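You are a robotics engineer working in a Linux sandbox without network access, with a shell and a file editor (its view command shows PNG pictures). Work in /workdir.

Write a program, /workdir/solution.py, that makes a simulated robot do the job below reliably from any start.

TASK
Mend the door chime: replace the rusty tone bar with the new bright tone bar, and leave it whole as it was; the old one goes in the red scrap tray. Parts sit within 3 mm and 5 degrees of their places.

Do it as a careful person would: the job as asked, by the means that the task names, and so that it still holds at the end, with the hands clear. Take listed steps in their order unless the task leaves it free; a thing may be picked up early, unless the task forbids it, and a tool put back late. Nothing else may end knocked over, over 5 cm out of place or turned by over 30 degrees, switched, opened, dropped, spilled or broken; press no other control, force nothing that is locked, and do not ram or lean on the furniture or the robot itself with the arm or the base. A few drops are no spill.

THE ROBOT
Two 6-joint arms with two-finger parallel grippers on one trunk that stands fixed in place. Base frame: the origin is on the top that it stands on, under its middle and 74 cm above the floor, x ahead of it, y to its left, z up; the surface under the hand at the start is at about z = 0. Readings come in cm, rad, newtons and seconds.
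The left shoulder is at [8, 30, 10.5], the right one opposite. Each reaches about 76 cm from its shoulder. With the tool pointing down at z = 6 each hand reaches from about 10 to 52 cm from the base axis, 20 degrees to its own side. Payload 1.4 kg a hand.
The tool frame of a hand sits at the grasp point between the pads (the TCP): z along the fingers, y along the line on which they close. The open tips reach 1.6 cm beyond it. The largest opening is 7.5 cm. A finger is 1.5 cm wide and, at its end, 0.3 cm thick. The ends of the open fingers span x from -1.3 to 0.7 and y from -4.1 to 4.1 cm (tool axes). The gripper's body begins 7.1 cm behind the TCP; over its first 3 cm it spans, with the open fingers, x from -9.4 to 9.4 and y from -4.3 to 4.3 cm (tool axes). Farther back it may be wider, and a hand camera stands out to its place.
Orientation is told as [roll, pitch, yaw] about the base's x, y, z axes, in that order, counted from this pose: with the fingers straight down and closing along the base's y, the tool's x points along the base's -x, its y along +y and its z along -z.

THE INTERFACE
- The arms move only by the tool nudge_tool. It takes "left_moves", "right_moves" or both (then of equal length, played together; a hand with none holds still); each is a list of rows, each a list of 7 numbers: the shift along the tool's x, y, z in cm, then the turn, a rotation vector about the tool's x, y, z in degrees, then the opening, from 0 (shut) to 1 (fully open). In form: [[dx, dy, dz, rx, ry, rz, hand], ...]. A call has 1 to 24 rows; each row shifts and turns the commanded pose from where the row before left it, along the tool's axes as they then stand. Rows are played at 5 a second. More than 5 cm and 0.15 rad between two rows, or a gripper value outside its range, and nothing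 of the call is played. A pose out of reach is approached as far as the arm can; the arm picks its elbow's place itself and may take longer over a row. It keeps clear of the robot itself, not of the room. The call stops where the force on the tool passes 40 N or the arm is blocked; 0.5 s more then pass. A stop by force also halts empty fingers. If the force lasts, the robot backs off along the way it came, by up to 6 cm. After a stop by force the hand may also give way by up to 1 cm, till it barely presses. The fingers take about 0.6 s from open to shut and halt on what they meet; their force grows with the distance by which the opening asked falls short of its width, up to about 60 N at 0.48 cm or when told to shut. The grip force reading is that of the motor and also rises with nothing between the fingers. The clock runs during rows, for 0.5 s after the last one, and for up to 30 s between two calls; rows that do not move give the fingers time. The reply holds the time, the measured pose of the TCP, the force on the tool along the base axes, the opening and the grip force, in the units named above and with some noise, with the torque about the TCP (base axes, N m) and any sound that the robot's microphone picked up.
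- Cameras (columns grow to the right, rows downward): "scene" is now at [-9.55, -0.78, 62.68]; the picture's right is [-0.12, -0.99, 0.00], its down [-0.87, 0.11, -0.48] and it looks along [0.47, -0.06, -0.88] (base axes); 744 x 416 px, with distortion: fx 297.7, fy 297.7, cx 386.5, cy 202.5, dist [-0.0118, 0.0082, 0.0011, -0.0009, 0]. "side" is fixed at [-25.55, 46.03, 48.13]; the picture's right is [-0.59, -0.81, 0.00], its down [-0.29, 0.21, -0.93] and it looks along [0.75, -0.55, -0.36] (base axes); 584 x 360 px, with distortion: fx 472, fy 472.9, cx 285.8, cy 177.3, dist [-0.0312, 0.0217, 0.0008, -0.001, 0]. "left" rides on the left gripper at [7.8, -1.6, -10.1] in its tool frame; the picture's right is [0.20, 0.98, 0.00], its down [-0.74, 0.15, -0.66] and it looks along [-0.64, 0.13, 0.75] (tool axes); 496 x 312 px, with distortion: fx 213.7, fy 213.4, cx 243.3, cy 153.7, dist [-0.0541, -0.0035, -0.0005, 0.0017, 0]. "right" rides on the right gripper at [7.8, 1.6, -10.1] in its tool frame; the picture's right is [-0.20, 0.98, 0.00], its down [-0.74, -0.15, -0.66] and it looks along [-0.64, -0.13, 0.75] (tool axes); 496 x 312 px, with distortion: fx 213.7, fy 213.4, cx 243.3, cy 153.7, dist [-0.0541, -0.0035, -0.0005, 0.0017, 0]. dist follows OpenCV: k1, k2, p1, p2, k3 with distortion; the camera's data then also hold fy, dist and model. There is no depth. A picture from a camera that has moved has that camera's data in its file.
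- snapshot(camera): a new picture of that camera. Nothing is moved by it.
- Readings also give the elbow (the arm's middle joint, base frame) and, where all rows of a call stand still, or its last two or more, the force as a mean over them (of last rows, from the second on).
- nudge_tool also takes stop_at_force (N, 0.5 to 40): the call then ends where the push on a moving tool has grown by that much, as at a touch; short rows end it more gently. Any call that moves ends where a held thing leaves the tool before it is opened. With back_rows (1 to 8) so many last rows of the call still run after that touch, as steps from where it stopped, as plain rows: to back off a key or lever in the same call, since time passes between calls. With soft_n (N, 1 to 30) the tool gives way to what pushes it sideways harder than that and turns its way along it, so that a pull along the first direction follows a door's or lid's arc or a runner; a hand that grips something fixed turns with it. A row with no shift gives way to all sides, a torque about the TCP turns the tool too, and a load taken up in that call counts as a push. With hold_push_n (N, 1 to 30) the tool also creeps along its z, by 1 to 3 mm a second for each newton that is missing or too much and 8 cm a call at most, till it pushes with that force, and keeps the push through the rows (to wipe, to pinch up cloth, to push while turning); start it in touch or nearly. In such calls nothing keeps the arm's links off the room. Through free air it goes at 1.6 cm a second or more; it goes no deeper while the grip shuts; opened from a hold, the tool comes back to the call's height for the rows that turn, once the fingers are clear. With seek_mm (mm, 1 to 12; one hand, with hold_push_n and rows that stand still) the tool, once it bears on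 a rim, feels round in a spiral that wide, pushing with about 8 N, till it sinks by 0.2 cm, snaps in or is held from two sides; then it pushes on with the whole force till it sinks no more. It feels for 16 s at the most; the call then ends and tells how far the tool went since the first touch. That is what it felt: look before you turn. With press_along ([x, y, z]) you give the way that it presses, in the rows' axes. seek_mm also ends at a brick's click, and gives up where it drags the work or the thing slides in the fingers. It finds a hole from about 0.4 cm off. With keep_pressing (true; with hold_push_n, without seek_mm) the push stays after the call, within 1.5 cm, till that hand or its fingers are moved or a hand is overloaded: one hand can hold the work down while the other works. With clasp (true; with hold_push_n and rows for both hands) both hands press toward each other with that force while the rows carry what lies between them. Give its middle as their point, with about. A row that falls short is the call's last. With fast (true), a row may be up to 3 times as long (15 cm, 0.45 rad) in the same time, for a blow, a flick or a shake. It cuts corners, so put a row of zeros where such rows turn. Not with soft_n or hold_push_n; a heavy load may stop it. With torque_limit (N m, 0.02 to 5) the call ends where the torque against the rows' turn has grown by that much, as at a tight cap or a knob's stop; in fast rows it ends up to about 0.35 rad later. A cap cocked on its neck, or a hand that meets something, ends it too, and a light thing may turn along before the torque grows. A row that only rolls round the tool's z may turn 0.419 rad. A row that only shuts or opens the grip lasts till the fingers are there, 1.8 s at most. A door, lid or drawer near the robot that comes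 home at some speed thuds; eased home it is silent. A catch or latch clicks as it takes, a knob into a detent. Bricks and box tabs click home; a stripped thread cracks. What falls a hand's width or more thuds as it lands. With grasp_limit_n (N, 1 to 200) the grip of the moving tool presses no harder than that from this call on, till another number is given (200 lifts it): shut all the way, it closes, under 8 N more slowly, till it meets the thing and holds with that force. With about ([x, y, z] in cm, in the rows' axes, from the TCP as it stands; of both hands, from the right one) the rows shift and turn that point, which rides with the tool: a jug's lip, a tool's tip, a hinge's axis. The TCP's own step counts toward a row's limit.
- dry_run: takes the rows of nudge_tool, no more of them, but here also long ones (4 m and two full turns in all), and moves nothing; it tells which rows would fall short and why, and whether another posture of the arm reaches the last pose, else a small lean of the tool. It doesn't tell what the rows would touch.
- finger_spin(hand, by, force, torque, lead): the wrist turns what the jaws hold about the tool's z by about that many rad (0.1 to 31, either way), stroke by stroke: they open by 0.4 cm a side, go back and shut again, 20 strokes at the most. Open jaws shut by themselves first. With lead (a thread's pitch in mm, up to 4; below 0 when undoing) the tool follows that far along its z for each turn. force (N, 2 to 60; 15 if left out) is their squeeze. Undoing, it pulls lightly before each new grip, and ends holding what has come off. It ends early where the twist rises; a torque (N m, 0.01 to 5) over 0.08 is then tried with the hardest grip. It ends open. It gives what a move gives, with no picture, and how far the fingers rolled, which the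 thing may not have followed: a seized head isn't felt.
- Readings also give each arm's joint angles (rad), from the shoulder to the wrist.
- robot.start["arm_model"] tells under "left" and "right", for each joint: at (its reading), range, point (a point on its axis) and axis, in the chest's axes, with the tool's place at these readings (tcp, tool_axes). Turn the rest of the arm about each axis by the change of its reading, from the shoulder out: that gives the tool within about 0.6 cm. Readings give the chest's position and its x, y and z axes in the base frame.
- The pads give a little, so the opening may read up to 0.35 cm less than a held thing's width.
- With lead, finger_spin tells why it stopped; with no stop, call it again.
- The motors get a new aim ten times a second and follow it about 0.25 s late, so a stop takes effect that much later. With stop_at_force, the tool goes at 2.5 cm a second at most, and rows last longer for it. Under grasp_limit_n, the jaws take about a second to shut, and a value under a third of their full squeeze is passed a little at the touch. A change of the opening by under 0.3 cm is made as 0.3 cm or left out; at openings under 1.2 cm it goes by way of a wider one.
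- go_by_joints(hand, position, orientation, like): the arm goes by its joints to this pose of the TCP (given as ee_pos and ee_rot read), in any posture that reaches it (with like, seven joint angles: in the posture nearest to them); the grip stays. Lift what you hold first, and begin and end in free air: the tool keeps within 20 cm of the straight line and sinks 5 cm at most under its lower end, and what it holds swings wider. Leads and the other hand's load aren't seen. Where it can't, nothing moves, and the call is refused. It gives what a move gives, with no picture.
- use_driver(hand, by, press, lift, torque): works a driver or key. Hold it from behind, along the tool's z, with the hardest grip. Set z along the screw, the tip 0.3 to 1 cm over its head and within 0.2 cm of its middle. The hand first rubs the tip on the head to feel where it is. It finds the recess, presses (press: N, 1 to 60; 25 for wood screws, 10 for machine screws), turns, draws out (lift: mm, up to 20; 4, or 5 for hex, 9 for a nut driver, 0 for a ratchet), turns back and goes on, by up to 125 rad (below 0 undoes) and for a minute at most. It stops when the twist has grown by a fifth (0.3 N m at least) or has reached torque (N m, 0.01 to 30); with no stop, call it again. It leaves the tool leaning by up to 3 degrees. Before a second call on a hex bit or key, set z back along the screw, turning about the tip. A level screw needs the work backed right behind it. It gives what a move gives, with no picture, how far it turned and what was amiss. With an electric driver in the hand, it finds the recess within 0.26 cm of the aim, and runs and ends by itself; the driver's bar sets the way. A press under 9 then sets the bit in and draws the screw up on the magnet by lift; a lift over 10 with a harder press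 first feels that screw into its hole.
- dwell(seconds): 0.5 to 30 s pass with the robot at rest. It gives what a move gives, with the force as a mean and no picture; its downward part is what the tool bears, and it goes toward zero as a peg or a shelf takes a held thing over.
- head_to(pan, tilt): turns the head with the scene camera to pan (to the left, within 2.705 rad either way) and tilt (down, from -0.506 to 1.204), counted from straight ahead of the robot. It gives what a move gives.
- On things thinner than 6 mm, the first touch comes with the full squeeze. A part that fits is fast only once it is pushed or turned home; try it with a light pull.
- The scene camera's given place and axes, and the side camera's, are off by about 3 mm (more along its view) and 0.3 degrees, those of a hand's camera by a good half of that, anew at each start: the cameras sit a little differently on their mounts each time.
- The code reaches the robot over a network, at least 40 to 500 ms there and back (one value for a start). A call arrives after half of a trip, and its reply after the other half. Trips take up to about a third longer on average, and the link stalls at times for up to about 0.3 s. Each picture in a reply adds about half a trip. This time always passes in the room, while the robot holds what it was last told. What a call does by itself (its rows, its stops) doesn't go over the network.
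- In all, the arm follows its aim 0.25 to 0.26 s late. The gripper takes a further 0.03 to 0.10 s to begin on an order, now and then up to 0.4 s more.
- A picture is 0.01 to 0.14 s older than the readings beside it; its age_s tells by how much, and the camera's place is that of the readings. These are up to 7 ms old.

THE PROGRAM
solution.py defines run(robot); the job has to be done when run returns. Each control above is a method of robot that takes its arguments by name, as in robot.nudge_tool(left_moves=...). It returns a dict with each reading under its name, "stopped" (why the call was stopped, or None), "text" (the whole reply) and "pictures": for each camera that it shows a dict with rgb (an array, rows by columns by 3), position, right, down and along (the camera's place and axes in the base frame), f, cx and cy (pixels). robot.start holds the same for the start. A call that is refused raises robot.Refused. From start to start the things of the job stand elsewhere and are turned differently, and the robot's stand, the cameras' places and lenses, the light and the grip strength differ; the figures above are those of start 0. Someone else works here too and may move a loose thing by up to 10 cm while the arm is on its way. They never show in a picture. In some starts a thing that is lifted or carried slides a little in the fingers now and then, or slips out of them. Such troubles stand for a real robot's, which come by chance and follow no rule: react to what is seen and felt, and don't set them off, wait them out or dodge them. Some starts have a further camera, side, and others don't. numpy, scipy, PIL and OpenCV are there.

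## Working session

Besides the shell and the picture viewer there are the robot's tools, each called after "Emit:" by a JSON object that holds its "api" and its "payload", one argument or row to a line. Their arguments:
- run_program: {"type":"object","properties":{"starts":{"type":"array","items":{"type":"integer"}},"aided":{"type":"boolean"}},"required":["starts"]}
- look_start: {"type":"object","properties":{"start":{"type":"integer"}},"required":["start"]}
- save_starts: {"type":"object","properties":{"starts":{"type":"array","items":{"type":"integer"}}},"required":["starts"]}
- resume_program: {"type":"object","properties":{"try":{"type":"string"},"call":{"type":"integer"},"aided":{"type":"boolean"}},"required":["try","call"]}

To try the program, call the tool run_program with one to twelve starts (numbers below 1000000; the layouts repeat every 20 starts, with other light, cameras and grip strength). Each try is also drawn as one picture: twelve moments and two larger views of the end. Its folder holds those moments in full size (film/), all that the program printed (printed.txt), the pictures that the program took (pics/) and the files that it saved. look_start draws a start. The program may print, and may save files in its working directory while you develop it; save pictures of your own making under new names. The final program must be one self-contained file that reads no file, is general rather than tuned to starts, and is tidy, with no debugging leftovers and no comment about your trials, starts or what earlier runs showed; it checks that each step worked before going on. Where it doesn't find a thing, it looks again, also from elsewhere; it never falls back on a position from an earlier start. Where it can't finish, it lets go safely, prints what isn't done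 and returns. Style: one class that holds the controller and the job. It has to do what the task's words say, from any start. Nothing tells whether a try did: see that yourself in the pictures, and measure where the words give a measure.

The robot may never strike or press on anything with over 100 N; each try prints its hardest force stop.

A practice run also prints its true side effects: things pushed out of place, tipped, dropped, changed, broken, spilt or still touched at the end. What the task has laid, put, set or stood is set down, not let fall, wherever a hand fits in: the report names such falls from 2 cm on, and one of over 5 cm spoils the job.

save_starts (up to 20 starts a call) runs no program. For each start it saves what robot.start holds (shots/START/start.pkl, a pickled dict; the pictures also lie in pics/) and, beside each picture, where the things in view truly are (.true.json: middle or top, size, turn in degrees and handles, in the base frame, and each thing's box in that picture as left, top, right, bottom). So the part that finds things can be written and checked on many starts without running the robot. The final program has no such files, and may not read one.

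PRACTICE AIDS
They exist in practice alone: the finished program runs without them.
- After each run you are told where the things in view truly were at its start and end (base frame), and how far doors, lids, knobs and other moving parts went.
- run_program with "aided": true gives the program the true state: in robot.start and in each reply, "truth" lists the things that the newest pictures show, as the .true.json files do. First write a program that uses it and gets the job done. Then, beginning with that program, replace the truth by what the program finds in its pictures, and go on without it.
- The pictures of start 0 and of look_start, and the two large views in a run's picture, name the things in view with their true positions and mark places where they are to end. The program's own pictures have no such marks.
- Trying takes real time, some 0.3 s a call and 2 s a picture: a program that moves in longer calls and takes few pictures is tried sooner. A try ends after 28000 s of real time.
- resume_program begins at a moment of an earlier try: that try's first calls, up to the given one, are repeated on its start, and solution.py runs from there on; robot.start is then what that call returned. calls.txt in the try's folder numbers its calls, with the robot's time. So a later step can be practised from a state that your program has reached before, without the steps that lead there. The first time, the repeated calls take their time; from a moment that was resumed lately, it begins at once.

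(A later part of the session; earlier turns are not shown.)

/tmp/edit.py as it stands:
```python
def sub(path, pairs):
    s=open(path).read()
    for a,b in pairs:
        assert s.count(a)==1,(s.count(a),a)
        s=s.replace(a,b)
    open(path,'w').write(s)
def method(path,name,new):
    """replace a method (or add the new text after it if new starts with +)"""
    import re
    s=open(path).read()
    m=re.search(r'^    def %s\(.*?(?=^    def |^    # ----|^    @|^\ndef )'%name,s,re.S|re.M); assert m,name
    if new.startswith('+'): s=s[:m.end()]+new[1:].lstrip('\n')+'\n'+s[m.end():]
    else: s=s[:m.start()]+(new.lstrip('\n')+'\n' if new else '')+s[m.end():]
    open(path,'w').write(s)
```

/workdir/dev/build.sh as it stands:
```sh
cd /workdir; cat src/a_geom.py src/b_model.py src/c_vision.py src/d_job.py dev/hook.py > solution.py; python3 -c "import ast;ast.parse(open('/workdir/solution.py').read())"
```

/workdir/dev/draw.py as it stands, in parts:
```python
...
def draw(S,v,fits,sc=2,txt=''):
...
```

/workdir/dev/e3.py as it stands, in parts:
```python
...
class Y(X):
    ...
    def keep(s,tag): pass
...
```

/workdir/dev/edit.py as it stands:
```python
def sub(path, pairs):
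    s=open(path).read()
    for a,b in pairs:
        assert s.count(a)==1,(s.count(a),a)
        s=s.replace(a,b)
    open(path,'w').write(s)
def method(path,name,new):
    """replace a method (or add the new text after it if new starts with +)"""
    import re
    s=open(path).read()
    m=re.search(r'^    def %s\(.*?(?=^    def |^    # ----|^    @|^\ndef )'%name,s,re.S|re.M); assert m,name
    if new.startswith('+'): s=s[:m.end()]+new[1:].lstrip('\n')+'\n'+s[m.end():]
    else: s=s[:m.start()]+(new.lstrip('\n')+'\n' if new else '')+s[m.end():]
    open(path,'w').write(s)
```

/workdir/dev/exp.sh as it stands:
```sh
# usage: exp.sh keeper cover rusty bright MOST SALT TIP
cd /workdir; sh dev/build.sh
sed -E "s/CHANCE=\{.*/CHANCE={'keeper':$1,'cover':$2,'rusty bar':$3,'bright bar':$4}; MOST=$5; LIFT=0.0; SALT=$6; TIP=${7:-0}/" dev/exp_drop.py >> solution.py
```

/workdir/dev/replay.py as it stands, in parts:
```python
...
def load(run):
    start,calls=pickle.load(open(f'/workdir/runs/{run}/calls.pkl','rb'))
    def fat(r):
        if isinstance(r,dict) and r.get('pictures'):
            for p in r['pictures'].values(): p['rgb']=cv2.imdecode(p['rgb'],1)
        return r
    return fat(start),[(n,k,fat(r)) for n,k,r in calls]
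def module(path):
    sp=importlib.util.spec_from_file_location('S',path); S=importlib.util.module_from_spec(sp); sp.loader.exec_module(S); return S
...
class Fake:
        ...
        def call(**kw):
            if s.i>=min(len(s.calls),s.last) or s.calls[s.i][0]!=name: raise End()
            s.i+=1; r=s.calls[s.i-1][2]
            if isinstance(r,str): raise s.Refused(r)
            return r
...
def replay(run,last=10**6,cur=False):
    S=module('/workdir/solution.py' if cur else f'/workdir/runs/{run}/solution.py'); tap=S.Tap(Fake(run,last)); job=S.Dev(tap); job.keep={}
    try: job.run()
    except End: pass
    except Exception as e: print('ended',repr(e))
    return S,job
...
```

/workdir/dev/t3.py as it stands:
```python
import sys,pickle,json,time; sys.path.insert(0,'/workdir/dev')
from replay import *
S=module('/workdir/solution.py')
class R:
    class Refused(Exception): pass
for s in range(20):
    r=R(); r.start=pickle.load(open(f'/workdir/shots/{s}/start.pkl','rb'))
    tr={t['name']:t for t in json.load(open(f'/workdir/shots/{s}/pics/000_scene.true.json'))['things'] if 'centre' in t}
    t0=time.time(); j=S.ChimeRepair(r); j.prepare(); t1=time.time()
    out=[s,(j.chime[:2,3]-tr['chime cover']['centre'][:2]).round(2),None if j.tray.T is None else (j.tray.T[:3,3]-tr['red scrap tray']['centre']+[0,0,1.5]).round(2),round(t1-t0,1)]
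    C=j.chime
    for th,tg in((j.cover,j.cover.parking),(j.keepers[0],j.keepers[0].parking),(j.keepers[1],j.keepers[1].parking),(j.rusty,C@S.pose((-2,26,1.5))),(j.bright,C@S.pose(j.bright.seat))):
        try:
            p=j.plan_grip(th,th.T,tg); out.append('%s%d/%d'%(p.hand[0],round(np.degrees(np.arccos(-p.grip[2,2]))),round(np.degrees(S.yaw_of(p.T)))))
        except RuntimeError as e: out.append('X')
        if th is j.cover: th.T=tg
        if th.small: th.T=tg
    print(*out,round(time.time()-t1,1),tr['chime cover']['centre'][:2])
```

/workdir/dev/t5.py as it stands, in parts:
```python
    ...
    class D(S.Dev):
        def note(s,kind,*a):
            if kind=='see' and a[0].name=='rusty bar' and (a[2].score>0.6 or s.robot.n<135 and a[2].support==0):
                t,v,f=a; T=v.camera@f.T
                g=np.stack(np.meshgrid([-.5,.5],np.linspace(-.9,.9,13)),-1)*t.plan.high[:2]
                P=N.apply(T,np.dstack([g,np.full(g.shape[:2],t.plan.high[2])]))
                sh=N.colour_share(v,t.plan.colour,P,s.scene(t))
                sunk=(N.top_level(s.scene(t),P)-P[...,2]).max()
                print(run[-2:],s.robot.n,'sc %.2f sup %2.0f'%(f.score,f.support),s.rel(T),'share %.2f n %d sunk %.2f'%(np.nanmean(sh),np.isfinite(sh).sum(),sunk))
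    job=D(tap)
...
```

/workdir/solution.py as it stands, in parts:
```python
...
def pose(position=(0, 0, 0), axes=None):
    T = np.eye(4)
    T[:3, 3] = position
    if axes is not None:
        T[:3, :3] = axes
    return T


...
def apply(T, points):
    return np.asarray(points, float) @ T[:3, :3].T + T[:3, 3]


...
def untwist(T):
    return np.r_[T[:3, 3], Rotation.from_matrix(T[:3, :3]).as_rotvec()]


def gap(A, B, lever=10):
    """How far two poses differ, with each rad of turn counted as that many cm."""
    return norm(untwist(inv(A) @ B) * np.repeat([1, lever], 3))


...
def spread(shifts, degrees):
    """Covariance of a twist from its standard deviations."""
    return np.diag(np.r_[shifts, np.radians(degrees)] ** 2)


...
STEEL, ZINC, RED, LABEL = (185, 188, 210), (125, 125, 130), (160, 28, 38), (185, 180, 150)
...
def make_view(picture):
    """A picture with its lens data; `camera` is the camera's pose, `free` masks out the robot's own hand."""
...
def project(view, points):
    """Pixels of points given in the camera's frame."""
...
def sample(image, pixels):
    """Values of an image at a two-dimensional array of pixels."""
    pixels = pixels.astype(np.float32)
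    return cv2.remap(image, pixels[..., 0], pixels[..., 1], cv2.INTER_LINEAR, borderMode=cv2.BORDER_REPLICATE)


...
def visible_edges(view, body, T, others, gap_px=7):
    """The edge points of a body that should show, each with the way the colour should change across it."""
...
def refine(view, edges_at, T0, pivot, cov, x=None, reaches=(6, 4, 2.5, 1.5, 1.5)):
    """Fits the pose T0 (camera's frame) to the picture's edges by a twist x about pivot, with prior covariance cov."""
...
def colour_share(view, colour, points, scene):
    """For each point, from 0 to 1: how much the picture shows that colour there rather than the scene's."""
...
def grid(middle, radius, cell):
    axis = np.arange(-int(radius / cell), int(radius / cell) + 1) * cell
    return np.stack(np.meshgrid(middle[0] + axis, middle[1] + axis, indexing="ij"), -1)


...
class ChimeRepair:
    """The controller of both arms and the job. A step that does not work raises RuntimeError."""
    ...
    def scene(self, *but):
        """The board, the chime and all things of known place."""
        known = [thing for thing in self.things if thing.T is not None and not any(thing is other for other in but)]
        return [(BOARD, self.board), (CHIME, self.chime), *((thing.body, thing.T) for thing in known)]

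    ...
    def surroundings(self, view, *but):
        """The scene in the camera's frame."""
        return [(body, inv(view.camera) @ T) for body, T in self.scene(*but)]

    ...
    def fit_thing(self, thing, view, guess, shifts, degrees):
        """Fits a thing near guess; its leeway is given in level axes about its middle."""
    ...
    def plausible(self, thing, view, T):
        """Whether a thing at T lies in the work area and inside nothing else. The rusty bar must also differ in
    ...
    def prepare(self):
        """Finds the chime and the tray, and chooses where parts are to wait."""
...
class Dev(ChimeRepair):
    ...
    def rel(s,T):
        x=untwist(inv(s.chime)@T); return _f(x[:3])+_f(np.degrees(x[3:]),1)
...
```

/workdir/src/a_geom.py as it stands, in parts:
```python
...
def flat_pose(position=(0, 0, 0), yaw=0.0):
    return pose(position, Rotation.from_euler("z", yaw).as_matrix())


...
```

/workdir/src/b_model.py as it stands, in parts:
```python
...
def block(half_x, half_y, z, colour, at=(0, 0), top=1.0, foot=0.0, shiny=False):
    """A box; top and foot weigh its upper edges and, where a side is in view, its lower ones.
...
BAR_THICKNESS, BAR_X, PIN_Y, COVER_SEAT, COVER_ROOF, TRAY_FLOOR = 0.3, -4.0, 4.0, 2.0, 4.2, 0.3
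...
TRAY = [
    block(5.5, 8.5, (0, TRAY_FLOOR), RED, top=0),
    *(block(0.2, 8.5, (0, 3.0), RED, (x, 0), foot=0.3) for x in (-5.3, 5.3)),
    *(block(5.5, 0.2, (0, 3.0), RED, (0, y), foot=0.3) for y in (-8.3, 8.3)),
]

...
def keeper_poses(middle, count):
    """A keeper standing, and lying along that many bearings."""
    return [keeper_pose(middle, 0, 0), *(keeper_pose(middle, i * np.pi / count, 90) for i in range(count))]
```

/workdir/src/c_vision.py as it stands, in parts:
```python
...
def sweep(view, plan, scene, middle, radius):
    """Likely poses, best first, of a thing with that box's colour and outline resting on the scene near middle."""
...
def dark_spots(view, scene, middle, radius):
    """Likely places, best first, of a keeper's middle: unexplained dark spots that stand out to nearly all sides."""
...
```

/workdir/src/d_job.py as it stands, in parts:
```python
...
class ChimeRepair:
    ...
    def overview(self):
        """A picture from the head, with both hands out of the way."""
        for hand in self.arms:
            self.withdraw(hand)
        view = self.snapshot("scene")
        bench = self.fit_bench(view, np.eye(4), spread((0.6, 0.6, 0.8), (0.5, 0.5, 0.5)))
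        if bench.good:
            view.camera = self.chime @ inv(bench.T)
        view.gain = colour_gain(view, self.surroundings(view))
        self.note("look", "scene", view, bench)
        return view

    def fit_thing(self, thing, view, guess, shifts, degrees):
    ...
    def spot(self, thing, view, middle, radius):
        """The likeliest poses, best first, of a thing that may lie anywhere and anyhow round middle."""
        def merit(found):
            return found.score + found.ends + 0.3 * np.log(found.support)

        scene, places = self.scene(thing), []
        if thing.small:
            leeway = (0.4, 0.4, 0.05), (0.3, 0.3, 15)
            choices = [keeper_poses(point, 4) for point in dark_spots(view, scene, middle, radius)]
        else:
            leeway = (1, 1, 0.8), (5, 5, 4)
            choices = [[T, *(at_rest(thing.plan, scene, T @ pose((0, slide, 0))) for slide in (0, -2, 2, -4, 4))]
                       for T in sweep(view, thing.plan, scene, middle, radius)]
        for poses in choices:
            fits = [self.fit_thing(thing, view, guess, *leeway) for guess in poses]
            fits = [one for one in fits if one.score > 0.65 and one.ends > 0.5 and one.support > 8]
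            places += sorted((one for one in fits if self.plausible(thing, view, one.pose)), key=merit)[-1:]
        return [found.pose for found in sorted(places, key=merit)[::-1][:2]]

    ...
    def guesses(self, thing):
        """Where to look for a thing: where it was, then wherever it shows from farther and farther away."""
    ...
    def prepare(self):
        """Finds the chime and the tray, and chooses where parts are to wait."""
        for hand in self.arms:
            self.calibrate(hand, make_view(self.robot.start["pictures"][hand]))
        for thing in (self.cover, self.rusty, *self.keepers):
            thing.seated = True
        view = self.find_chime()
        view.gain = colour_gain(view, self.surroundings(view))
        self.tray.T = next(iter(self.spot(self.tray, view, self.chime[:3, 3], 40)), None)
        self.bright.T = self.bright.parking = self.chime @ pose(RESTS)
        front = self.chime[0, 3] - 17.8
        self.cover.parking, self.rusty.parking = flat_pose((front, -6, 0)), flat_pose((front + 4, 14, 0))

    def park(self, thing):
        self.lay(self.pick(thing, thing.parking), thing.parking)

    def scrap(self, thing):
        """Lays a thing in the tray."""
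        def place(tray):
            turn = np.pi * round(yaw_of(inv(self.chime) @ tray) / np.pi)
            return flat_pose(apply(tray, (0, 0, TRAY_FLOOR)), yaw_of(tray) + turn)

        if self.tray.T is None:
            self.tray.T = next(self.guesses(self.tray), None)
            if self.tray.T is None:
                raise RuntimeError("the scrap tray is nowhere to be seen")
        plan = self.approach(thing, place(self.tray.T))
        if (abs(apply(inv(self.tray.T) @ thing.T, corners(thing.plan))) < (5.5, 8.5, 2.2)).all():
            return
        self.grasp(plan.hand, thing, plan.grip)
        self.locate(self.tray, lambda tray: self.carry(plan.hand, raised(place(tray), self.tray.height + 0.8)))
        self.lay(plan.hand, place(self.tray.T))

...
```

View /workdir/runs/023_start28/film.png

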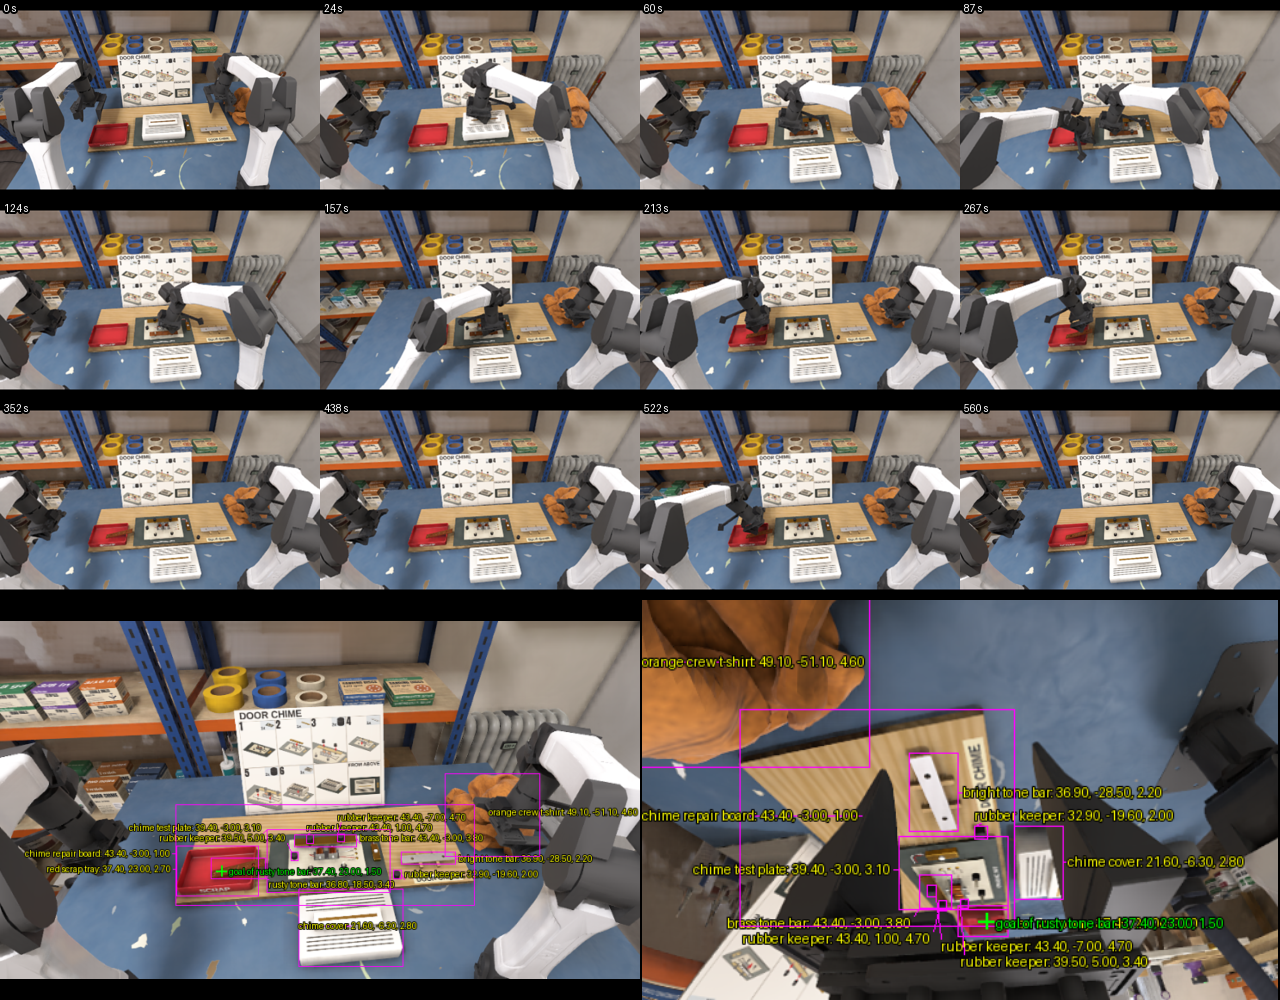

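```bash
cd /workdir; cat dev/replay.py; cat dev/t8.py | head -30
```

```text
"""replay.py RUN call call ... : replays a run with its own solution.py (or CUR=1: the current one) and draws these looks"""
import sys,os,pickle,importlib.util,numpy as np,cv2
sys.path.insert(0,'/workdir/dev'); from draw import *
def load(run):
    start,calls=pickle.load(open(f'/workdir/runs/{run}/calls.pkl','rb'))
    def fat(r):
        if isinstance(r,dict) and r.get('pictures'):
            for p in r['pictures'].values(): p['rgb']=cv2.imdecode(p['rgb'],1)
        return r
    return fat(start),[(n,k,fat(r)) for n,k,r in calls]
def module(path):
    sp=importlib.util.spec_from_file_location('S',path); S=importlib.util.module_from_spec(sp); sp.loader.exec_module(S); return S
class End(BaseException): pass
class Fake:
    class Refused(Exception): pass
    def __init__(s,run,last): s.start,s.calls=load(run); s.i=0; s.last=last
    def __getattr__(s,name):
        def call(**kw):
            if s.i>=min(len(s.calls),s.last) or s.calls[s.i][0]!=name: raise End()
            s.i+=1; r=s.calls[s.i-1][2]
            if isinstance(r,str): raise s.Refused(r)
            return r
        return call
def replay(run,last=10**6,cur=False):
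    S=module('/workdir/solution.py' if cur else f'/workdir/runs/{run}/solution.py'); tap=S.Tap(Fake(run,last)); job=S.Dev(tap); job.keep={}
    try: job.run()
    except End: pass
    except Exception as e: print('ended',repr(e))
    return S,job
if __name__=='__main__':
    run=sys.argv[1]; want=list(map(int,sys.argv[2:])); S,job=replay(run,max(want),os.environ.get('CUR'))
    sc=float(os.environ.get('SC',1.5)); ims=[]
    for n in want:
        v,f=job.keep[n]; im=draw(S,v,[] if os.environ.get('RAW') else f,sc,str(n))
        if os.environ.get('CROP'):
            a=[int(int(x)*sc) for x in os.environ['CROP'].split(',')]; im=im[a[1]:a[3],a[0]:a[2]].copy(); cv2.putText(im,str(n),(3,14),0,.5,(0,255,255))
        ims.append(im)
    grid(ims,int(os.environ.get('NC',2)))
"""t8.py RUN keeper-index x,y(true, chime frame) call... : keeper spotting in the saved looks with the current code"""
import sys,time; sys.path.insert(0,'/workdir/dev')
from replay import *
import copy
run=sys.argv[1]; ki=int(sys.argv[2]); p=np.array(list(map(float,sys.argv[3].split(',')))); want=list(map(int,sys.argv[4:]))
S0,job=replay(run,max(want)); S=module('/workdir/solution.py')
job.__class__=S.Dev; k=job.keepers[ki]; m=S.apply(job.chime,(*p,0))
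keep=job.keep; job.keep=None
for n in want:
    if n not in keep: continue
    v=keep[n][0]; t0=time.time()
    d=S.dark_spots(v,job.scene(k),m,20); t1=time.time(); L=len(job.robot.lines)
    r=job.spot(k,v,m,20)
    print(n,v.rgb.shape[1],'spots',[S.apply(S.inv(job.chime),x)[:2].round(1).tolist() for x in d],'found',[(S.apply(S.inv(job.chime)@T,S.KEEPER_MIDDLE).round(1).tolist(),round(S.lean_of(T))) for T in r],'%.1f %.1f'%(t1-t0,time.time()-t1))
    print('      ',' '.join(l.split()[5] for l in job.robot.lines[L:]))
```

```bash
cd /workdir; cat > dev/t9.py <<'E'
"""t9.py RUN thing call... : fits of a thing in the saved looks, with what plausible() makes of them"""
import sys,time; sys.path.insert(0,'/workdir/dev')
from replay import *
run=sys.argv[1]; name=sys.argv[2]; want=list(map(int,sys.argv[3:]))
S0,job=replay(run,max(want)+1); S=module('/workdir/solution.py')
job.__class__=S.Dev; t=getattr(job,name); keep=job.keep; job.keep=None
pickle.dump((dict(vars(job),robot=None,rng=None),{n:keep[n] for n in want}),open('/tmp/job.pkl','wb'))
for n in want:
    v,fs=keep[n]; seen=[]
    for f in sorted([f for f in fs[1:] if f.score>.65 and hasattr(f,'pose')],key=lambda f:-f.score):
        if any(S.gap(f.pose,T)<1 for T in seen): continue
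        seen.append(f.pose)
        across, along = np.meshgrid((-0.6, 0.6), np.linspace(-0.8, 0.8, 13))
        top = S.apply(f.pose, np.dstack([across, along, np.ones_like(along)]) * t.plan.high)
        sh=S.colour_share(v,t.plan.colour,top,job.scene(t)); col=S.sample(v.rgb,S.project(v,S.apply(S.inv(v.camera),top)))/v.gain
        print(n,'%.2f %.2f %3.0f'%(f.score,f.ends,f.support),job.rel(f.pose),'share %.2f'%np.nanmean(sh),np.median(col[np.isfinite(sh)],0).round(),v.gain.round(2),job.plausible(t,v,f.pose))
E
python3 dev/t9.py 023_start28 rusty 135 137 139 141 143
```

```text
The cover slipped out of the fingers.
The rusty bar slipped out of the fingers.
135 0.85 0.90  35 [-2.30 22.00 3.96][-7.3 0.1 0.3] share 0.86 [91. 46. 23.] [1.21 1.31 1.38] False
135 0.71 0.77  29 [-2.31 18.64 4.42][2.6 0.1 1.7] share 0.72 [86. 44. 22.] [1.21 1.31 1.38] False
137 1.00 0.96  32 [5.45 0.51 4.88][0.0 43.3 0.3] share 0.02 [108.  96.  76.] [1.26 1.26 1.26] False
137 1.00 0.96  32 [5.35 -1.34 5.04][0.1 43.3 -0.1] share 0.02 [115. 102.  80.] [1.26 1.26 1.26] False
139 0.89 0.76  34 [-2.20 22.32 3.84][-8.3 -0.0 -0.6] share 0.83 [126.  60.  32.] [1.12 1.34 1.37] False
139 0.85 0.71  27 [-2.24 19.21 3.35][13.0 0.3 -0.9] share 0.82 [139.  67.  35.] [1.12 1.34 1.37] False
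139 0.70 0.65  24 [-2.16 22.45 4.70][-20.0 0.2 0.5] share 0.80 [126.  63.  33.] [1.12 1.34 1.37] False
139 0.67 0.55  14 [-1.95 12.51 3.84][39.1 -2.4 4.1] share 0.00 [205. 169. 158.] [1.12 1.34 1.37] False
139 0.66 0.71  23 [-1.81 16.06 5.05][43.8 0.2 -2.5] share 0.32 [115.  77.  61.] [1.12 1.34 1.37] False
141 0.96 0.74  48 [-2.37 15.25 5.64][33.9 -0.3 0.7] share 0.00 [153. 130. 117.] [1.08 1.22 1.23] False
141 0.96 0.71  43 [-2.13 13.71 4.62][33.9 0.1 0.2] share 0.00 [155. 131. 118.] [1.08 1.22 1.23] False
141 0.95 0.70  35 [-1.56 12.62 3.87][33.8 -1.0 2.1] share 0.00 [144. 122. 109.] [1.08 1.22 1.23] False
141 0.94 0.94  40 [-2.31 21.61 3.53][-11.3 0.1 0.1] share 0.86 [98. 48. 25.] [1.08 1.22 1.23] False
141 0.81 0.59  41 [-2.29 20.00 3.60][-7.1 -0.3 0.1] share 0.85 [97. 48. 24.] [1.08 1.22 1.23] False
141 0.72 0.38  27 [-2.68 26.44 5.05][12.0 -0.0 3.6] share 0.80 [102.  46.  26.] [1.08 1.22 1.23] True
141 0.70 0.38  29 [-2.40 25.36 3.26][0.2 0.4 2.0] share 0.85 [102.  50.  25.] [1.08 1.22 1.23] True
141 0.66 0.53  29 [-2.25 17.64 3.89][-3.4 0.8 1.1] share 0.71 [94. 47. 24.] [1.08 1.22 1.23] False
143 0.96 0.95  54 [-2.31 21.51 3.47][-11.8 -0.1 -0.1] share 0.86 [99. 49. 25.] [1.05 1.17 1.15] False
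143 0.96 0.77  28 [-2.11 13.66 4.60][33.7 -0.5 0.1] share 0.00 [150. 127. 117.] [1.05 1.17 1.15] False
143 0.86 0.74  35 [-2.72 15.45 5.79][33.7 -0.4 -1.0] share 0.00 [151. 130. 121.] [1.05 1.17 1.15] False
143 0.78 0.38  25 [-2.44 25.47 3.47][-0.3 0.5 1.9] share 0.85 [103.  50.  26.] [1.05 1.17 1.15] True
143 0.74 0.66  34 [-2.34 21.50 3.66][-17.4 0.2 -0.8] share 0.86 [99. 49. 25.] [1.05 1.17 1.15] False
143 0.68 0.39  26 [-2.70 26.37 5.05][12.0 -0.2 3.7] share 0.80 [104.  47.  26.] [1.05 1.17 1.15] True
143 0.68 0.52  31 [-2.29 17.71 4.04][-3.0 0.8 1.1] share 0.71 [92. 47. 24.] [1.05 1.17 1.15] False
143 0.66 0.51  36 [-2.45 22.06 4.30][-5.7 0.3 1.1] share 0.86 [97. 48. 24.] [1.05 1.17 1.15] False
```

```bash
cd /workdir; python3 - <<'E'
import sys; sys.path.insert(0,'dev')
from edit import *
sub('src/d_job.py',[
('''            choices = [keeper_poses(point, 4) for point in dark_spots(view, scene, middle, radius)]
        else:
''','''            choices = [keeper_poses(point, 4) for point in dark_spots(view, scene, middle, radius)]
        elif thing is self.tray:
            leeway = (1, 1, 0.05), (0.3, 0.3, 4)
            choices = [[T] for T in sweep(view, thing.plan, scene, middle, radius)]
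        else:
'''),
])
E
sh dev/build.sh; python3 dev/t3.py | cut -c1-80
```

```text
0 [ 0.16 -0.04] [ 0.17 -0.01 -0.  ] 0.7 r5/0 r20/0 r20/0 r25/0 r5/0 0.6 [39.4, -
1 [0.45 0.07] [ 0.28 -0.07  0.  ] 0.7 r5/0 r20/0 r20/0 r15/0 r5/0 0.6 [34.4, -13
2 [-0.11  0.14] [-0.34  0.02 -0.  ] 0.7 r5/0 r20/0 r20/0 r5/0 r5/0 0.5 [34.4, -1
3 [0.01 0.21] [-0.26  0.12 -0.  ] 0.7 r5/0 r20/0 r20/0 r25/0 r5/0 0.6 [39.4, -13
4 [0.15 0.16] [ 0.29  0.2  -0.  ] 0.7 r5/0 r20/0 r20/0 r15/0 r5/0 0.6 [34.4, -13
5 [-0.66  0.1 ] [-0.74  0.06 -0.  ] 0.7 r5/0 r20/0 r20/0 r15/0 r5/0 0.6 [34.4, -
6 [0.36 0.08] None 0.7 r5/0 r20/0 r20/0 r15/0 r5/0 0.5 [34.4, -13.0]
7 [-0.23 -0.18] [-0.55 -0.38  0.  ] 0.7 r5/0 r20/0 r20/0 r5/0 r5/0 0.6 [34.4, -1
8 [ 0.48 -0.12] [ 0.35 -0.09  0.  ] 0.7 r10/0 r20/0 r20/0 l5/0 r5/0 0.7 [39.4, -
9 [-0.29  0.03] [-0.53 -0.11 -0.  ] 0.7 r5/0 r20/0 r20/0 r15/0 r5/0 0.6 [34.4, -
10 [0.29 0.31] [-0.09  0.03  0.  ] 0.7 r5/0 r20/0 r20/0 r15/0 r5/0 0.6 [34.4, -1
11 [0.69 0.17] [ 0.65  0.07 -0.  ] 0.7 r5/0 r20/0 r20/0 r10/0 r5/0 0.6 [34.4, -1
12 [-0.53  0.  ] [-0.67 -0.25  0.  ] 0.7 r5/0 r20/0 r20/0 r30/0 r5/0 0.7 [39.4, 
13 [-0.26 -0.49] [-0.1  -0.46 -0.  ] 0.7 r5/0 r20/0 r20/0 r15/0 r5/0 0.5 [34.4, 
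14 [0.26 0.21] [0.08 0.05 0.  ] 0.7 r5/0 r20/0 r20/0 r35/0 r5/0 0.7 [39.4, -8.0]
15 [0.71 0.69] [ 0.43  0.62 -0.  ] 0.7 r5/0 r20/0 r20/0 r20/0 r5/0 0.6 [34.4, -1
16 [0.79 0.15] [0.79 0.08 0.  ] 0.7 r5/0 r20/0 r20/0 r15/0 r5/0 0.6 [34.4, -13.0
17 [ 0.41 -0.04] [ 0.37 -0.08  0.  ] 0.7 r5/0 r20/0 r20/0 r15/0 r5/0 0.5 [34.4, 
18 [0.06 0.15] [-0.22  0.   -0.  ] 0.7 r5/0 r20/0 r20/0 r15/0 r5/0 0.6 [34.4, -1
19 [ 0.42 -0.32] [ 0.25 -0.5   0.  ] 0.7 r5/0 r20/0 r20/0 r15/0 r5/0 0.5 [34.4, 
```

```bash
cd /workdir; cat > /tmp/t.py <<'E'
import sys,pickle,json,time; sys.path.insert(0,'/workdir/dev')
from replay import *
S=module('/workdir/solution.py')
class R:
    class Refused(Exception): pass
class J(S.ChimeRepair):
    def note(s,k,*a):
        if k=='see': s.out.append(a)
ims=[]
for s in range(20):
    r=R(); r.start=pickle.load(open(f'/workdir/shots/{s}/start.pkl','rb'))
    j=J(r); j.out=[]; j.prepare()
    print(s,[(round(f.score,2),round(f.ends,2),round(f.support)) for t,v,f in j.out],end='; ')
    if s in(6,4): ims.append(draw(S,j.out[0][1],[f for t,v,f in j.out],3,str(s))[300:900,500:1300])
grid(ims,2)
E
python3 /tmp/t.py
```

```text
0 [(np.float64(0.83), np.float64(0.83), 29), (np.float64(0.56), np.float64(0.61), 25), (np.float64(0.28), np.float64(0.02), 10)]; 1 [(np.float64(0.7), np.float64(0.56), 23), (np.float64(0.25), np.float64(0.0), 8), (np.float64(0.44), np.float64(0.41), 22)]; 2 [(np.float64(0.75), np.float64(0.65), 27), (np.float64(0.25), np.float64(0.0), 9), (np.float64(0.49), np.float64(0.49), 22)]; 3 [(np.float64(0.73), np.float64(0.6), 24), (np.float64(0.26), np.float64(0.0), 8), (np.float64(0.55), np.float64(0.53), 22)]; 4 [(np.float64(0.77), np.float64(0.68), 30), (np.float64(0.29), np.float64(0.03), 11), (np.float64(0.58), np.float64(0.6), 29)]; 5 [(np.float64(0.81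), np.float64(0.75), 29), (np.float64(0.25), np.float64(0.0), 8), (np.float64(0.58), np.float64(0.61), 26)]; 6 [(np.float64(0.69), np.float64(0.5), 24), (np.float64(0.3), np.float64(0.06), 10), (np.float64(0.52), np.float64(0.51), 27)]; 7 [(np.float64(0.71), np.float64(0.56), 25), (np.float64(0.24), np.float64(0.0), 8), (np.float64(0.55), np.float64(0.49), 24)]; 8 [(np.float64(0.79), np.float64(0.7), 28), (np.float64(0.48), np.float64(0.22), 15), (np.float64(0.27), np.float64(0.02), 10)]; 9 [(np.float64(0.74), np.float64(0.61), 27), (np.float64(0.55), np.float64(0.57), 26), (np.float64(0.27), np.float64(0.0), 10)]; 10 [(np.float64(0.72), np.float64(0.58), 25), (np.float64(0.24), np.float64(0.0), 8), (np.float64(0.48), np.float64(0.53), 21)]; 11 [(np.float64(0.81), np.float64(0.77), 29), (np.float64(0.27), np.float64(0.0), 10), (np.float64(0.58), np.float64(0.61), 26)]; 12 [(np.float64(0.75), np.float64(0.62), 26), (np.float64(0.43), np.float64(0.15), 13), (np.float64(0.28), np.float64(0.02), 10)]; 13 [(np.float64(0.78), np.float64(0.69), 28), (np.float64(0.28), np.float64(0.04), 10), (np.float64(0.53), np.float64(0.49), 26)]; 14 [(np.float64(0.75), np.float64(0.62), 27), (np.float64(0.43), np.float64(0.29), 17), (np.float64(0.24), np.float64(0.0), 9)]; 15 [(np.float64(0.79), np.float64(0.67), 28), (np.float64(0.44), np.float64(0.41), 22), (np.float64(0.28), np.float64(0.02), 10)]; 16 [(np.float64(0.73), np.float64(0.56), 26), (np.float64(0.39), np.float64(0.17), 15), (np.float64(0.29), np.float64(0.04), 10)]; 17 [(np.float64(0.72), np.float64(0.56), 25), (np.float64(0.29), np.float64(0.04), 10), (np.float64(0.52), np.float64(0.47), 26)]; 18 [(np.float64(0.75), np.float64(0.63), 29), (np.float64(0.28), np.float64(0.07), 10), (np.float64(0.48), np.float64(0.49), 24)]; 19 [(np.float64(0.74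), np.float64(0.63), 29), (np.float64(0.24), np.float64(0.05), 9), (np.float64(0.49), np.float64(0.49), 24)]; 
```

View /tmp/a.png

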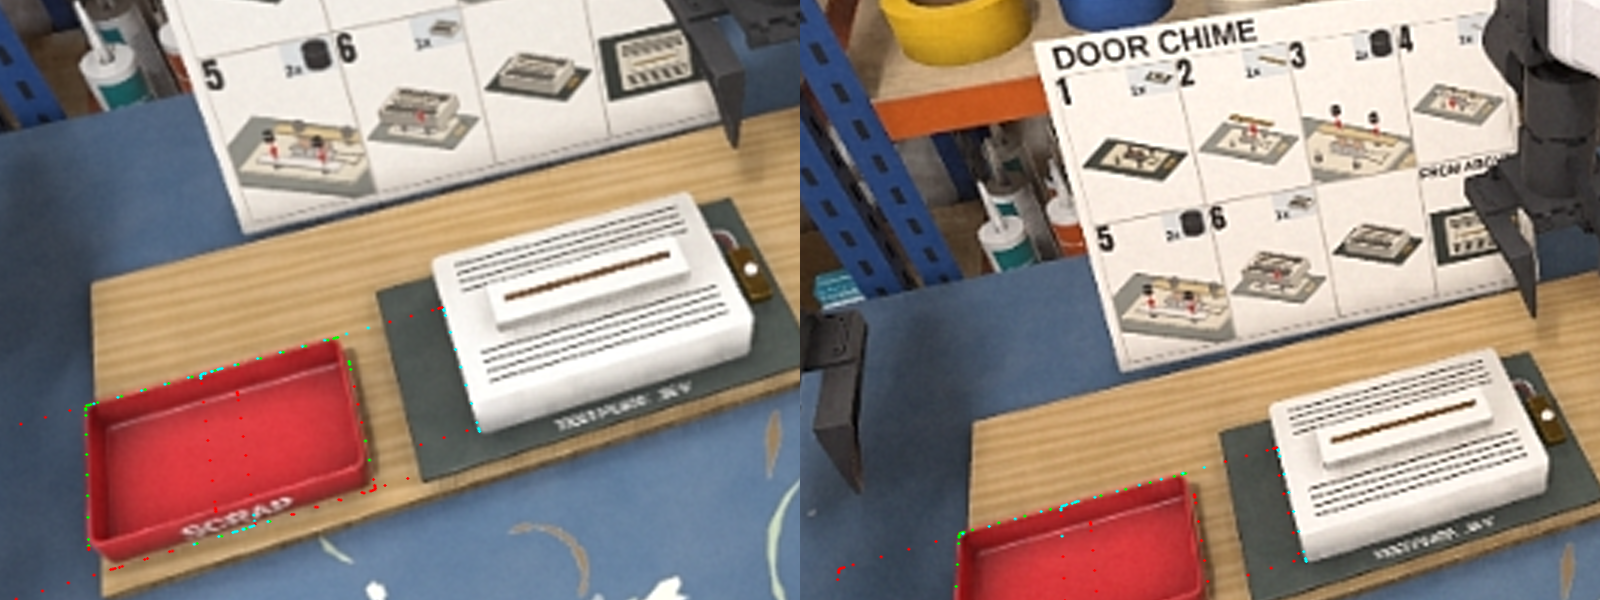

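```bash
cd /workdir; cat > /tmp/t.py <<'E'
import sys,pickle,json,time; sys.path.insert(0,'/workdir/dev')
from replay import *
S=module('/workdir/solution.py')
d,keep=pickle.load(open('/tmp/job.pkl','rb'))
job=S.ChimeRepair.__new__(S.ChimeRepair); vars(job).update(d); job.tray.body=S.TRAY
ims=[]
for n in (135,139,137):
    v=keep[n][0]; f=job.fit_thing(job.tray,v,job.chime@S.pose((-2,26,1.2)),(.3,.3,.05),(.2,.2,1))
    print(n,f.score,f.ends,f.support,S.untwist(S.inv(job.chime)@f.pose).round(2))
    im=draw(S,v,[f],2 if n!=137 else 6,str(n))
    p=S.project(v,f.T[:3,3])*(2 if n!=137 else 6); x,y=int(max(0,p[0]-260)),int(max(0,p[1]-260)); im=im[y:y+500,x:x+520]
    ims.append(cv2.copyMakeBorder(im,0,500-im.shape[0],0,520-im.shape[1],0))
grid(ims,3)
E
python3 /tmp/t.py
```

```text
135 0.7285714285714285 0.5957446808510638 51.0 [-1.940e+00  2.675e+01  1.180e+00  0.000e+00 -0.000e+00 -1.000e-02]
139 0.7539682539682541 0.5755395683453236 38.0 [-2.020e+00  2.608e+01  1.180e+00 -0.000e+00 -0.000e+00 -2.000e-02]
137 0.7335025380710661 0.6179775280898876 28.9 [-2.13 25.88  1.19  0.    0.   -0.  ]
```

View /tmp/a.png

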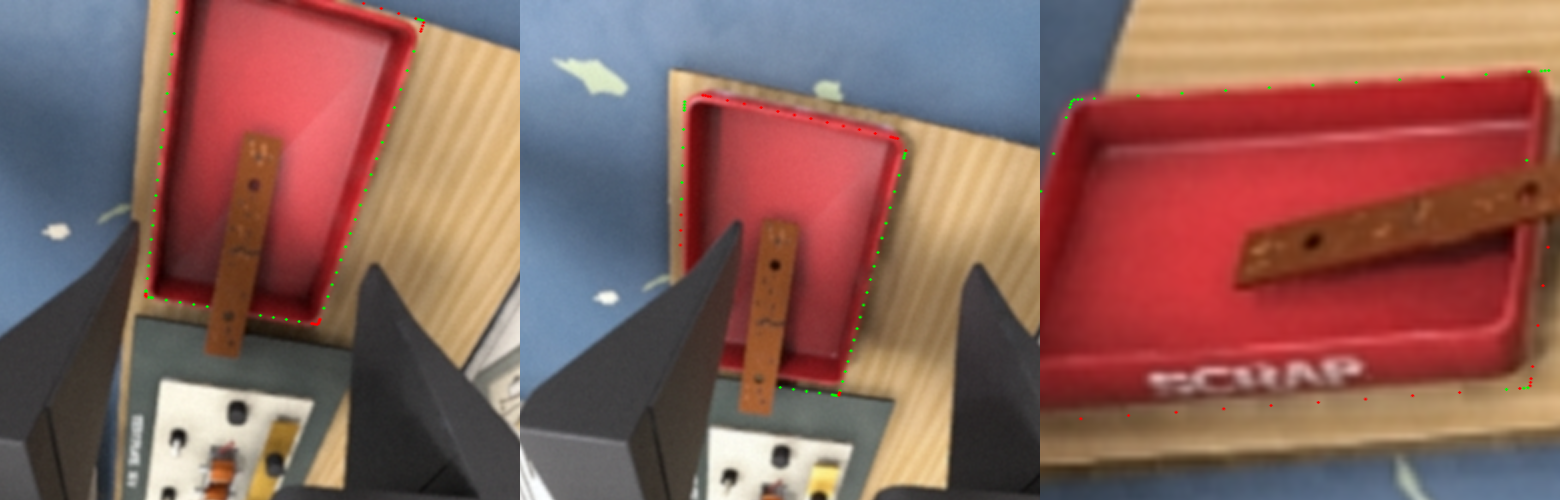

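```bash
cd /workdir; cat > /tmp/t.py <<'E'
import sys,pickle,json,time,itertools; sys.path.insert(0,'/workdir/dev')
from replay import *
S=module('/workdir/solution.py')
d,keep=pickle.load(open('/tmp/job.pkl','rb'))
job=S.ChimeRepair.__new__(S.ChimeRepair); vars(job).update(d)
cases=[(job,keep[n][0]) for n in (135,139,137,141)]
class R:
    class Refused(Exception): pass
for s in (1,6,7,10,12,16):
    r=R(); r.start=pickle.load(open(f'/workdir/shots/{s}/start.pkl','rb')); j=S.ChimeRepair(r); j.prepare()
    cases.append((j,S.make_view(r.start['pictures']['scene'])))
B=S.block; RED=S.RED
def tray(a,b,c,h):
    return [B(a-c,b-c,(0,0.3),RED,foot=0.6,top=0.01),
      *(B(0.2,b-0.6,(0.3+2*c,h),RED,(x*(a-.2),0)) for x in(-1,1)),*(B(a-0.6,0.2,(0.3+2*c,h),RED,(0,y*(b-.2))) for y in(-1,1))]
def ev(body):
    out=[]
    for j,v in cases:
        T=S.inv(v.camera)@j.chime@S.pose((-2,26,1.2)); oth=j.surroundings(v,j.tray)
        f=S.refine(v,lambda T:S.visible_edges(v,body,T,oth),T,T,S.spread((.3,.3,.05),(.2,.2,1)))
        out.append((f.score,f.ends))
    return np.array(out)
print(ev(S.TRAY).T.round(2))
def tray2(a,b,h):
    return [B(a,b,(0,0.3),RED,top=0),*(B(0.2,b,(0,h),RED,(x*(a-.2),0),foot=.3) for x in(-1,1)),*(B(a,0.2,(0,h),RED,(0,y*(b-.2)),foot=.3) for y in(-1,1))]
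res=[(ev(tray2(*p)).mean(),p) for p in itertools.product((5.1,5.2,5.3,5.4,5.5),(8.0,8.1,8.2,8.3,8.4,8.5,8.7),(2.7,3.0))]
res.sort(reverse=True); print(res[:6]); print(ev(tray2(*res[0][1])).T.round(2))
E
time python3 /tmp/t.py
```

```text
[[0.74 0.75 0.73 0.69 0.71 0.68 0.71 0.72 0.75 0.72]
 [0.6  0.58 0.62 0.84 0.58 0.5  0.56 0.58 0.62 0.56]]
[(np.float64(0.8923582178822016), (5.4, 8.3, 2.7)), (np.float64(0.881239654700703), (5.3, 8.3, 3.0)), (np.float64(0.8766559574904109), (5.4, 8.2, 3.0)), (np.float64(0.8708516015300132), (5.3, 8.3, 2.7)), (np.float64(0.8672998849297906), (5.3, 8.2, 3.0)), (np.float64(0.865949840343258), (5.4, 8.3, 3.0))]
[[0.58 0.7  0.98 0.72 0.97 0.96 0.98 0.94 0.99 0.98]
 [0.61 0.82 0.97 0.95 0.97 0.91 0.97 0.91 0.97 0.97]]
real	0m11.599s
user	0m11.538s
sys	0m0.171s
```

```bash
cd /workdir; python3 - <<'E'
import sys; sys.path.insert(0,'dev')
from edit import *
sub('src/b_model.py',[('''    block(5.5, 8.5, (0, TRAY_FLOOR), RED, top=0),
    *(block(0.2, 8.5, (0, 3.0), RED, (x, 0), foot=0.3) for x in (-5.3, 5.3)),
    *(block(5.5, 0.2, (0, 3.0), RED, (0, y), foot=0.3) for y in (-8.3, 8.3)),
''','''    block(5.35, 8.3, (0, TRAY_FLOOR), RED, top=0),
    *(block(0.15, 8.3, (0, 2.9), RED, (x, 0), foot=0.3) for x in (-5.2, 5.2)),
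    *(block(5.35, 0.15, (0, 2.9), RED, (0, y), foot=0.3) for y in (-8.15, 8.15)),
''')])
sub('src/d_job.py',[
('''        self.note("look", "scene", view, bench)
''','''        self.note("look", "scene", view, bench)
        self.spot_tray(view)
'''),
('''        self.tray.T = next(iter(self.spot(self.tray, view, self.chime[:3, 3], 40)), None)
''',''),
('''flat_pose((front + 4, 14, 0))
''','''flat_pose((front + 4, 14, 0))
        self.spot_tray(view)
        if self.tray.T is None:
            self.tray.T = next(self.guesses(self.tray), None)
        if self.tray.T is None:
            raise RuntimeError("the scrap tray is nowhere to be seen")
'''),
('''        if self.tray.T is None:
            self.tray.T = next(self.guesses(self.tray), None)
            if self.tray.T is None:
                raise RuntimeError("the scrap tray is nowhere to be seen")
''',''),
])
method('src/d_job.py','spot','''+
    def spot_tray(self, view):
        self.tray.T = next(iter(self.spot(self.tray, view, self.chime[:3, 3], 40)), self.tray.T)
''')
E
sh dev/build.sh; python3 dev/t3.py | cut -c1-70 | awk '{printf "%s | ", $0; if (NR%2==0) print ""}'; sh dev/exp.sh 0 0.5 0.7 0.7 4 1 0
```

```text
0 [ 0.16 -0.04] [0.41 0.18 0.  ] 0.8 r5/0 r20/0 r20/0 r25/0 r5/0 0.6 [ | 1 [0.45 0.07] [ 0.51  0.13 -0.  ] 0.7 r5/0 r20/0 r20/0 r15/0 r5/0 0.6  | 
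2 [-0.11  0.14] [-0.1   0.16  0.  ] 0.8 r5/0 r20/0 r20/0 r5/0 r5/0 0.6 | 3 [0.01 0.21] [-0.02  0.32  0.  ] 0.7 r5/0 r20/0 r20/0 r25/0 r5/0 0.6  | 
4 [0.15 0.16] [0.51 0.42 0.  ] 0.8 r5/0 r20/0 r20/0 r15/0 r5/0 0.6 [34 | 5 [-0.66  0.1 ] [-0.51  0.16  0.  ] 0.7 r5/0 r20/0 r20/0 r15/0 r5/0 0. | 
6 [0.36 0.08] [0.53 0.18 0.  ] 0.7 r5/0 r20/0 r20/0 r15/0 r5/0 0.6 [34 | 7 [-0.23 -0.18] [-0.3  -0.18  0.  ] 0.8 r5/0 r20/0 r20/0 r5/0 r5/0 0.5 | 
8 [ 0.48 -0.12] [ 0.6   0.18 -0.  ] 0.7 r10/0 r20/0 r20/0 l5/0 r5/0 0. | 9 [-0.29  0.03] [-0.29  0.02 -0.  ] 0.7 r5/0 r20/0 r20/0 r15/0 r5/0 0. | 
10 [0.29 0.31] [0.14 0.27 0.  ] 0.7 r5/0 r20/0 r20/0 r15/0 r5/0 0.6 [3 | 11 [0.69 0.17] [0.88 0.22 0.  ] 0.7 r5/0 r20/0 r20/0 r10/0 r5/0 0.5 [3 | 
12 [-0.53  0.  ] [-0.42 -0.03  0.  ] 0.7 r5/0 r20/0 r20/0 r30/0 r5/0 0 | 13 [-0.26 -0.49] [ 0.13 -0.27  0.  ] 0.7 r5/0 r20/0 r20/0 r15/0 r5/0 0 | 
14 [0.26 0.21] [0.33 0.26 0.  ] 0.7 r5/0 r20/0 r20/0 r35/0 r5/0 0.7 [3 | 15 [0.71 0.69] [0.67 0.74 0.  ] 0.7 r5/0 r20/0 r20/0 r20/0 r5/0 0.6 [3 | 
16 [0.79 0.15] [1.02 0.25 0.  ] 0.7 r5/0 r20/0 r20/0 r15/0 r5/0 0.6 [3 | 17 [ 0.41 -0.04] [0.6  0.09 0.  ] 0.7 r5/0 r20/0 r20/0 r15/0 r5/0 0.6  | 
18 [0.06 0.15] [0.01 0.15 0.  ] 0.8 r5/0 r20/0 r20/0 r15/0 r5/0 0.6 [3 | 19 [ 0.42 -0.32] [ 0.49 -0.31  0.  ] 0.8 r5/0 r20/0 r20/0 r15/0 r5/0 0 | 
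```

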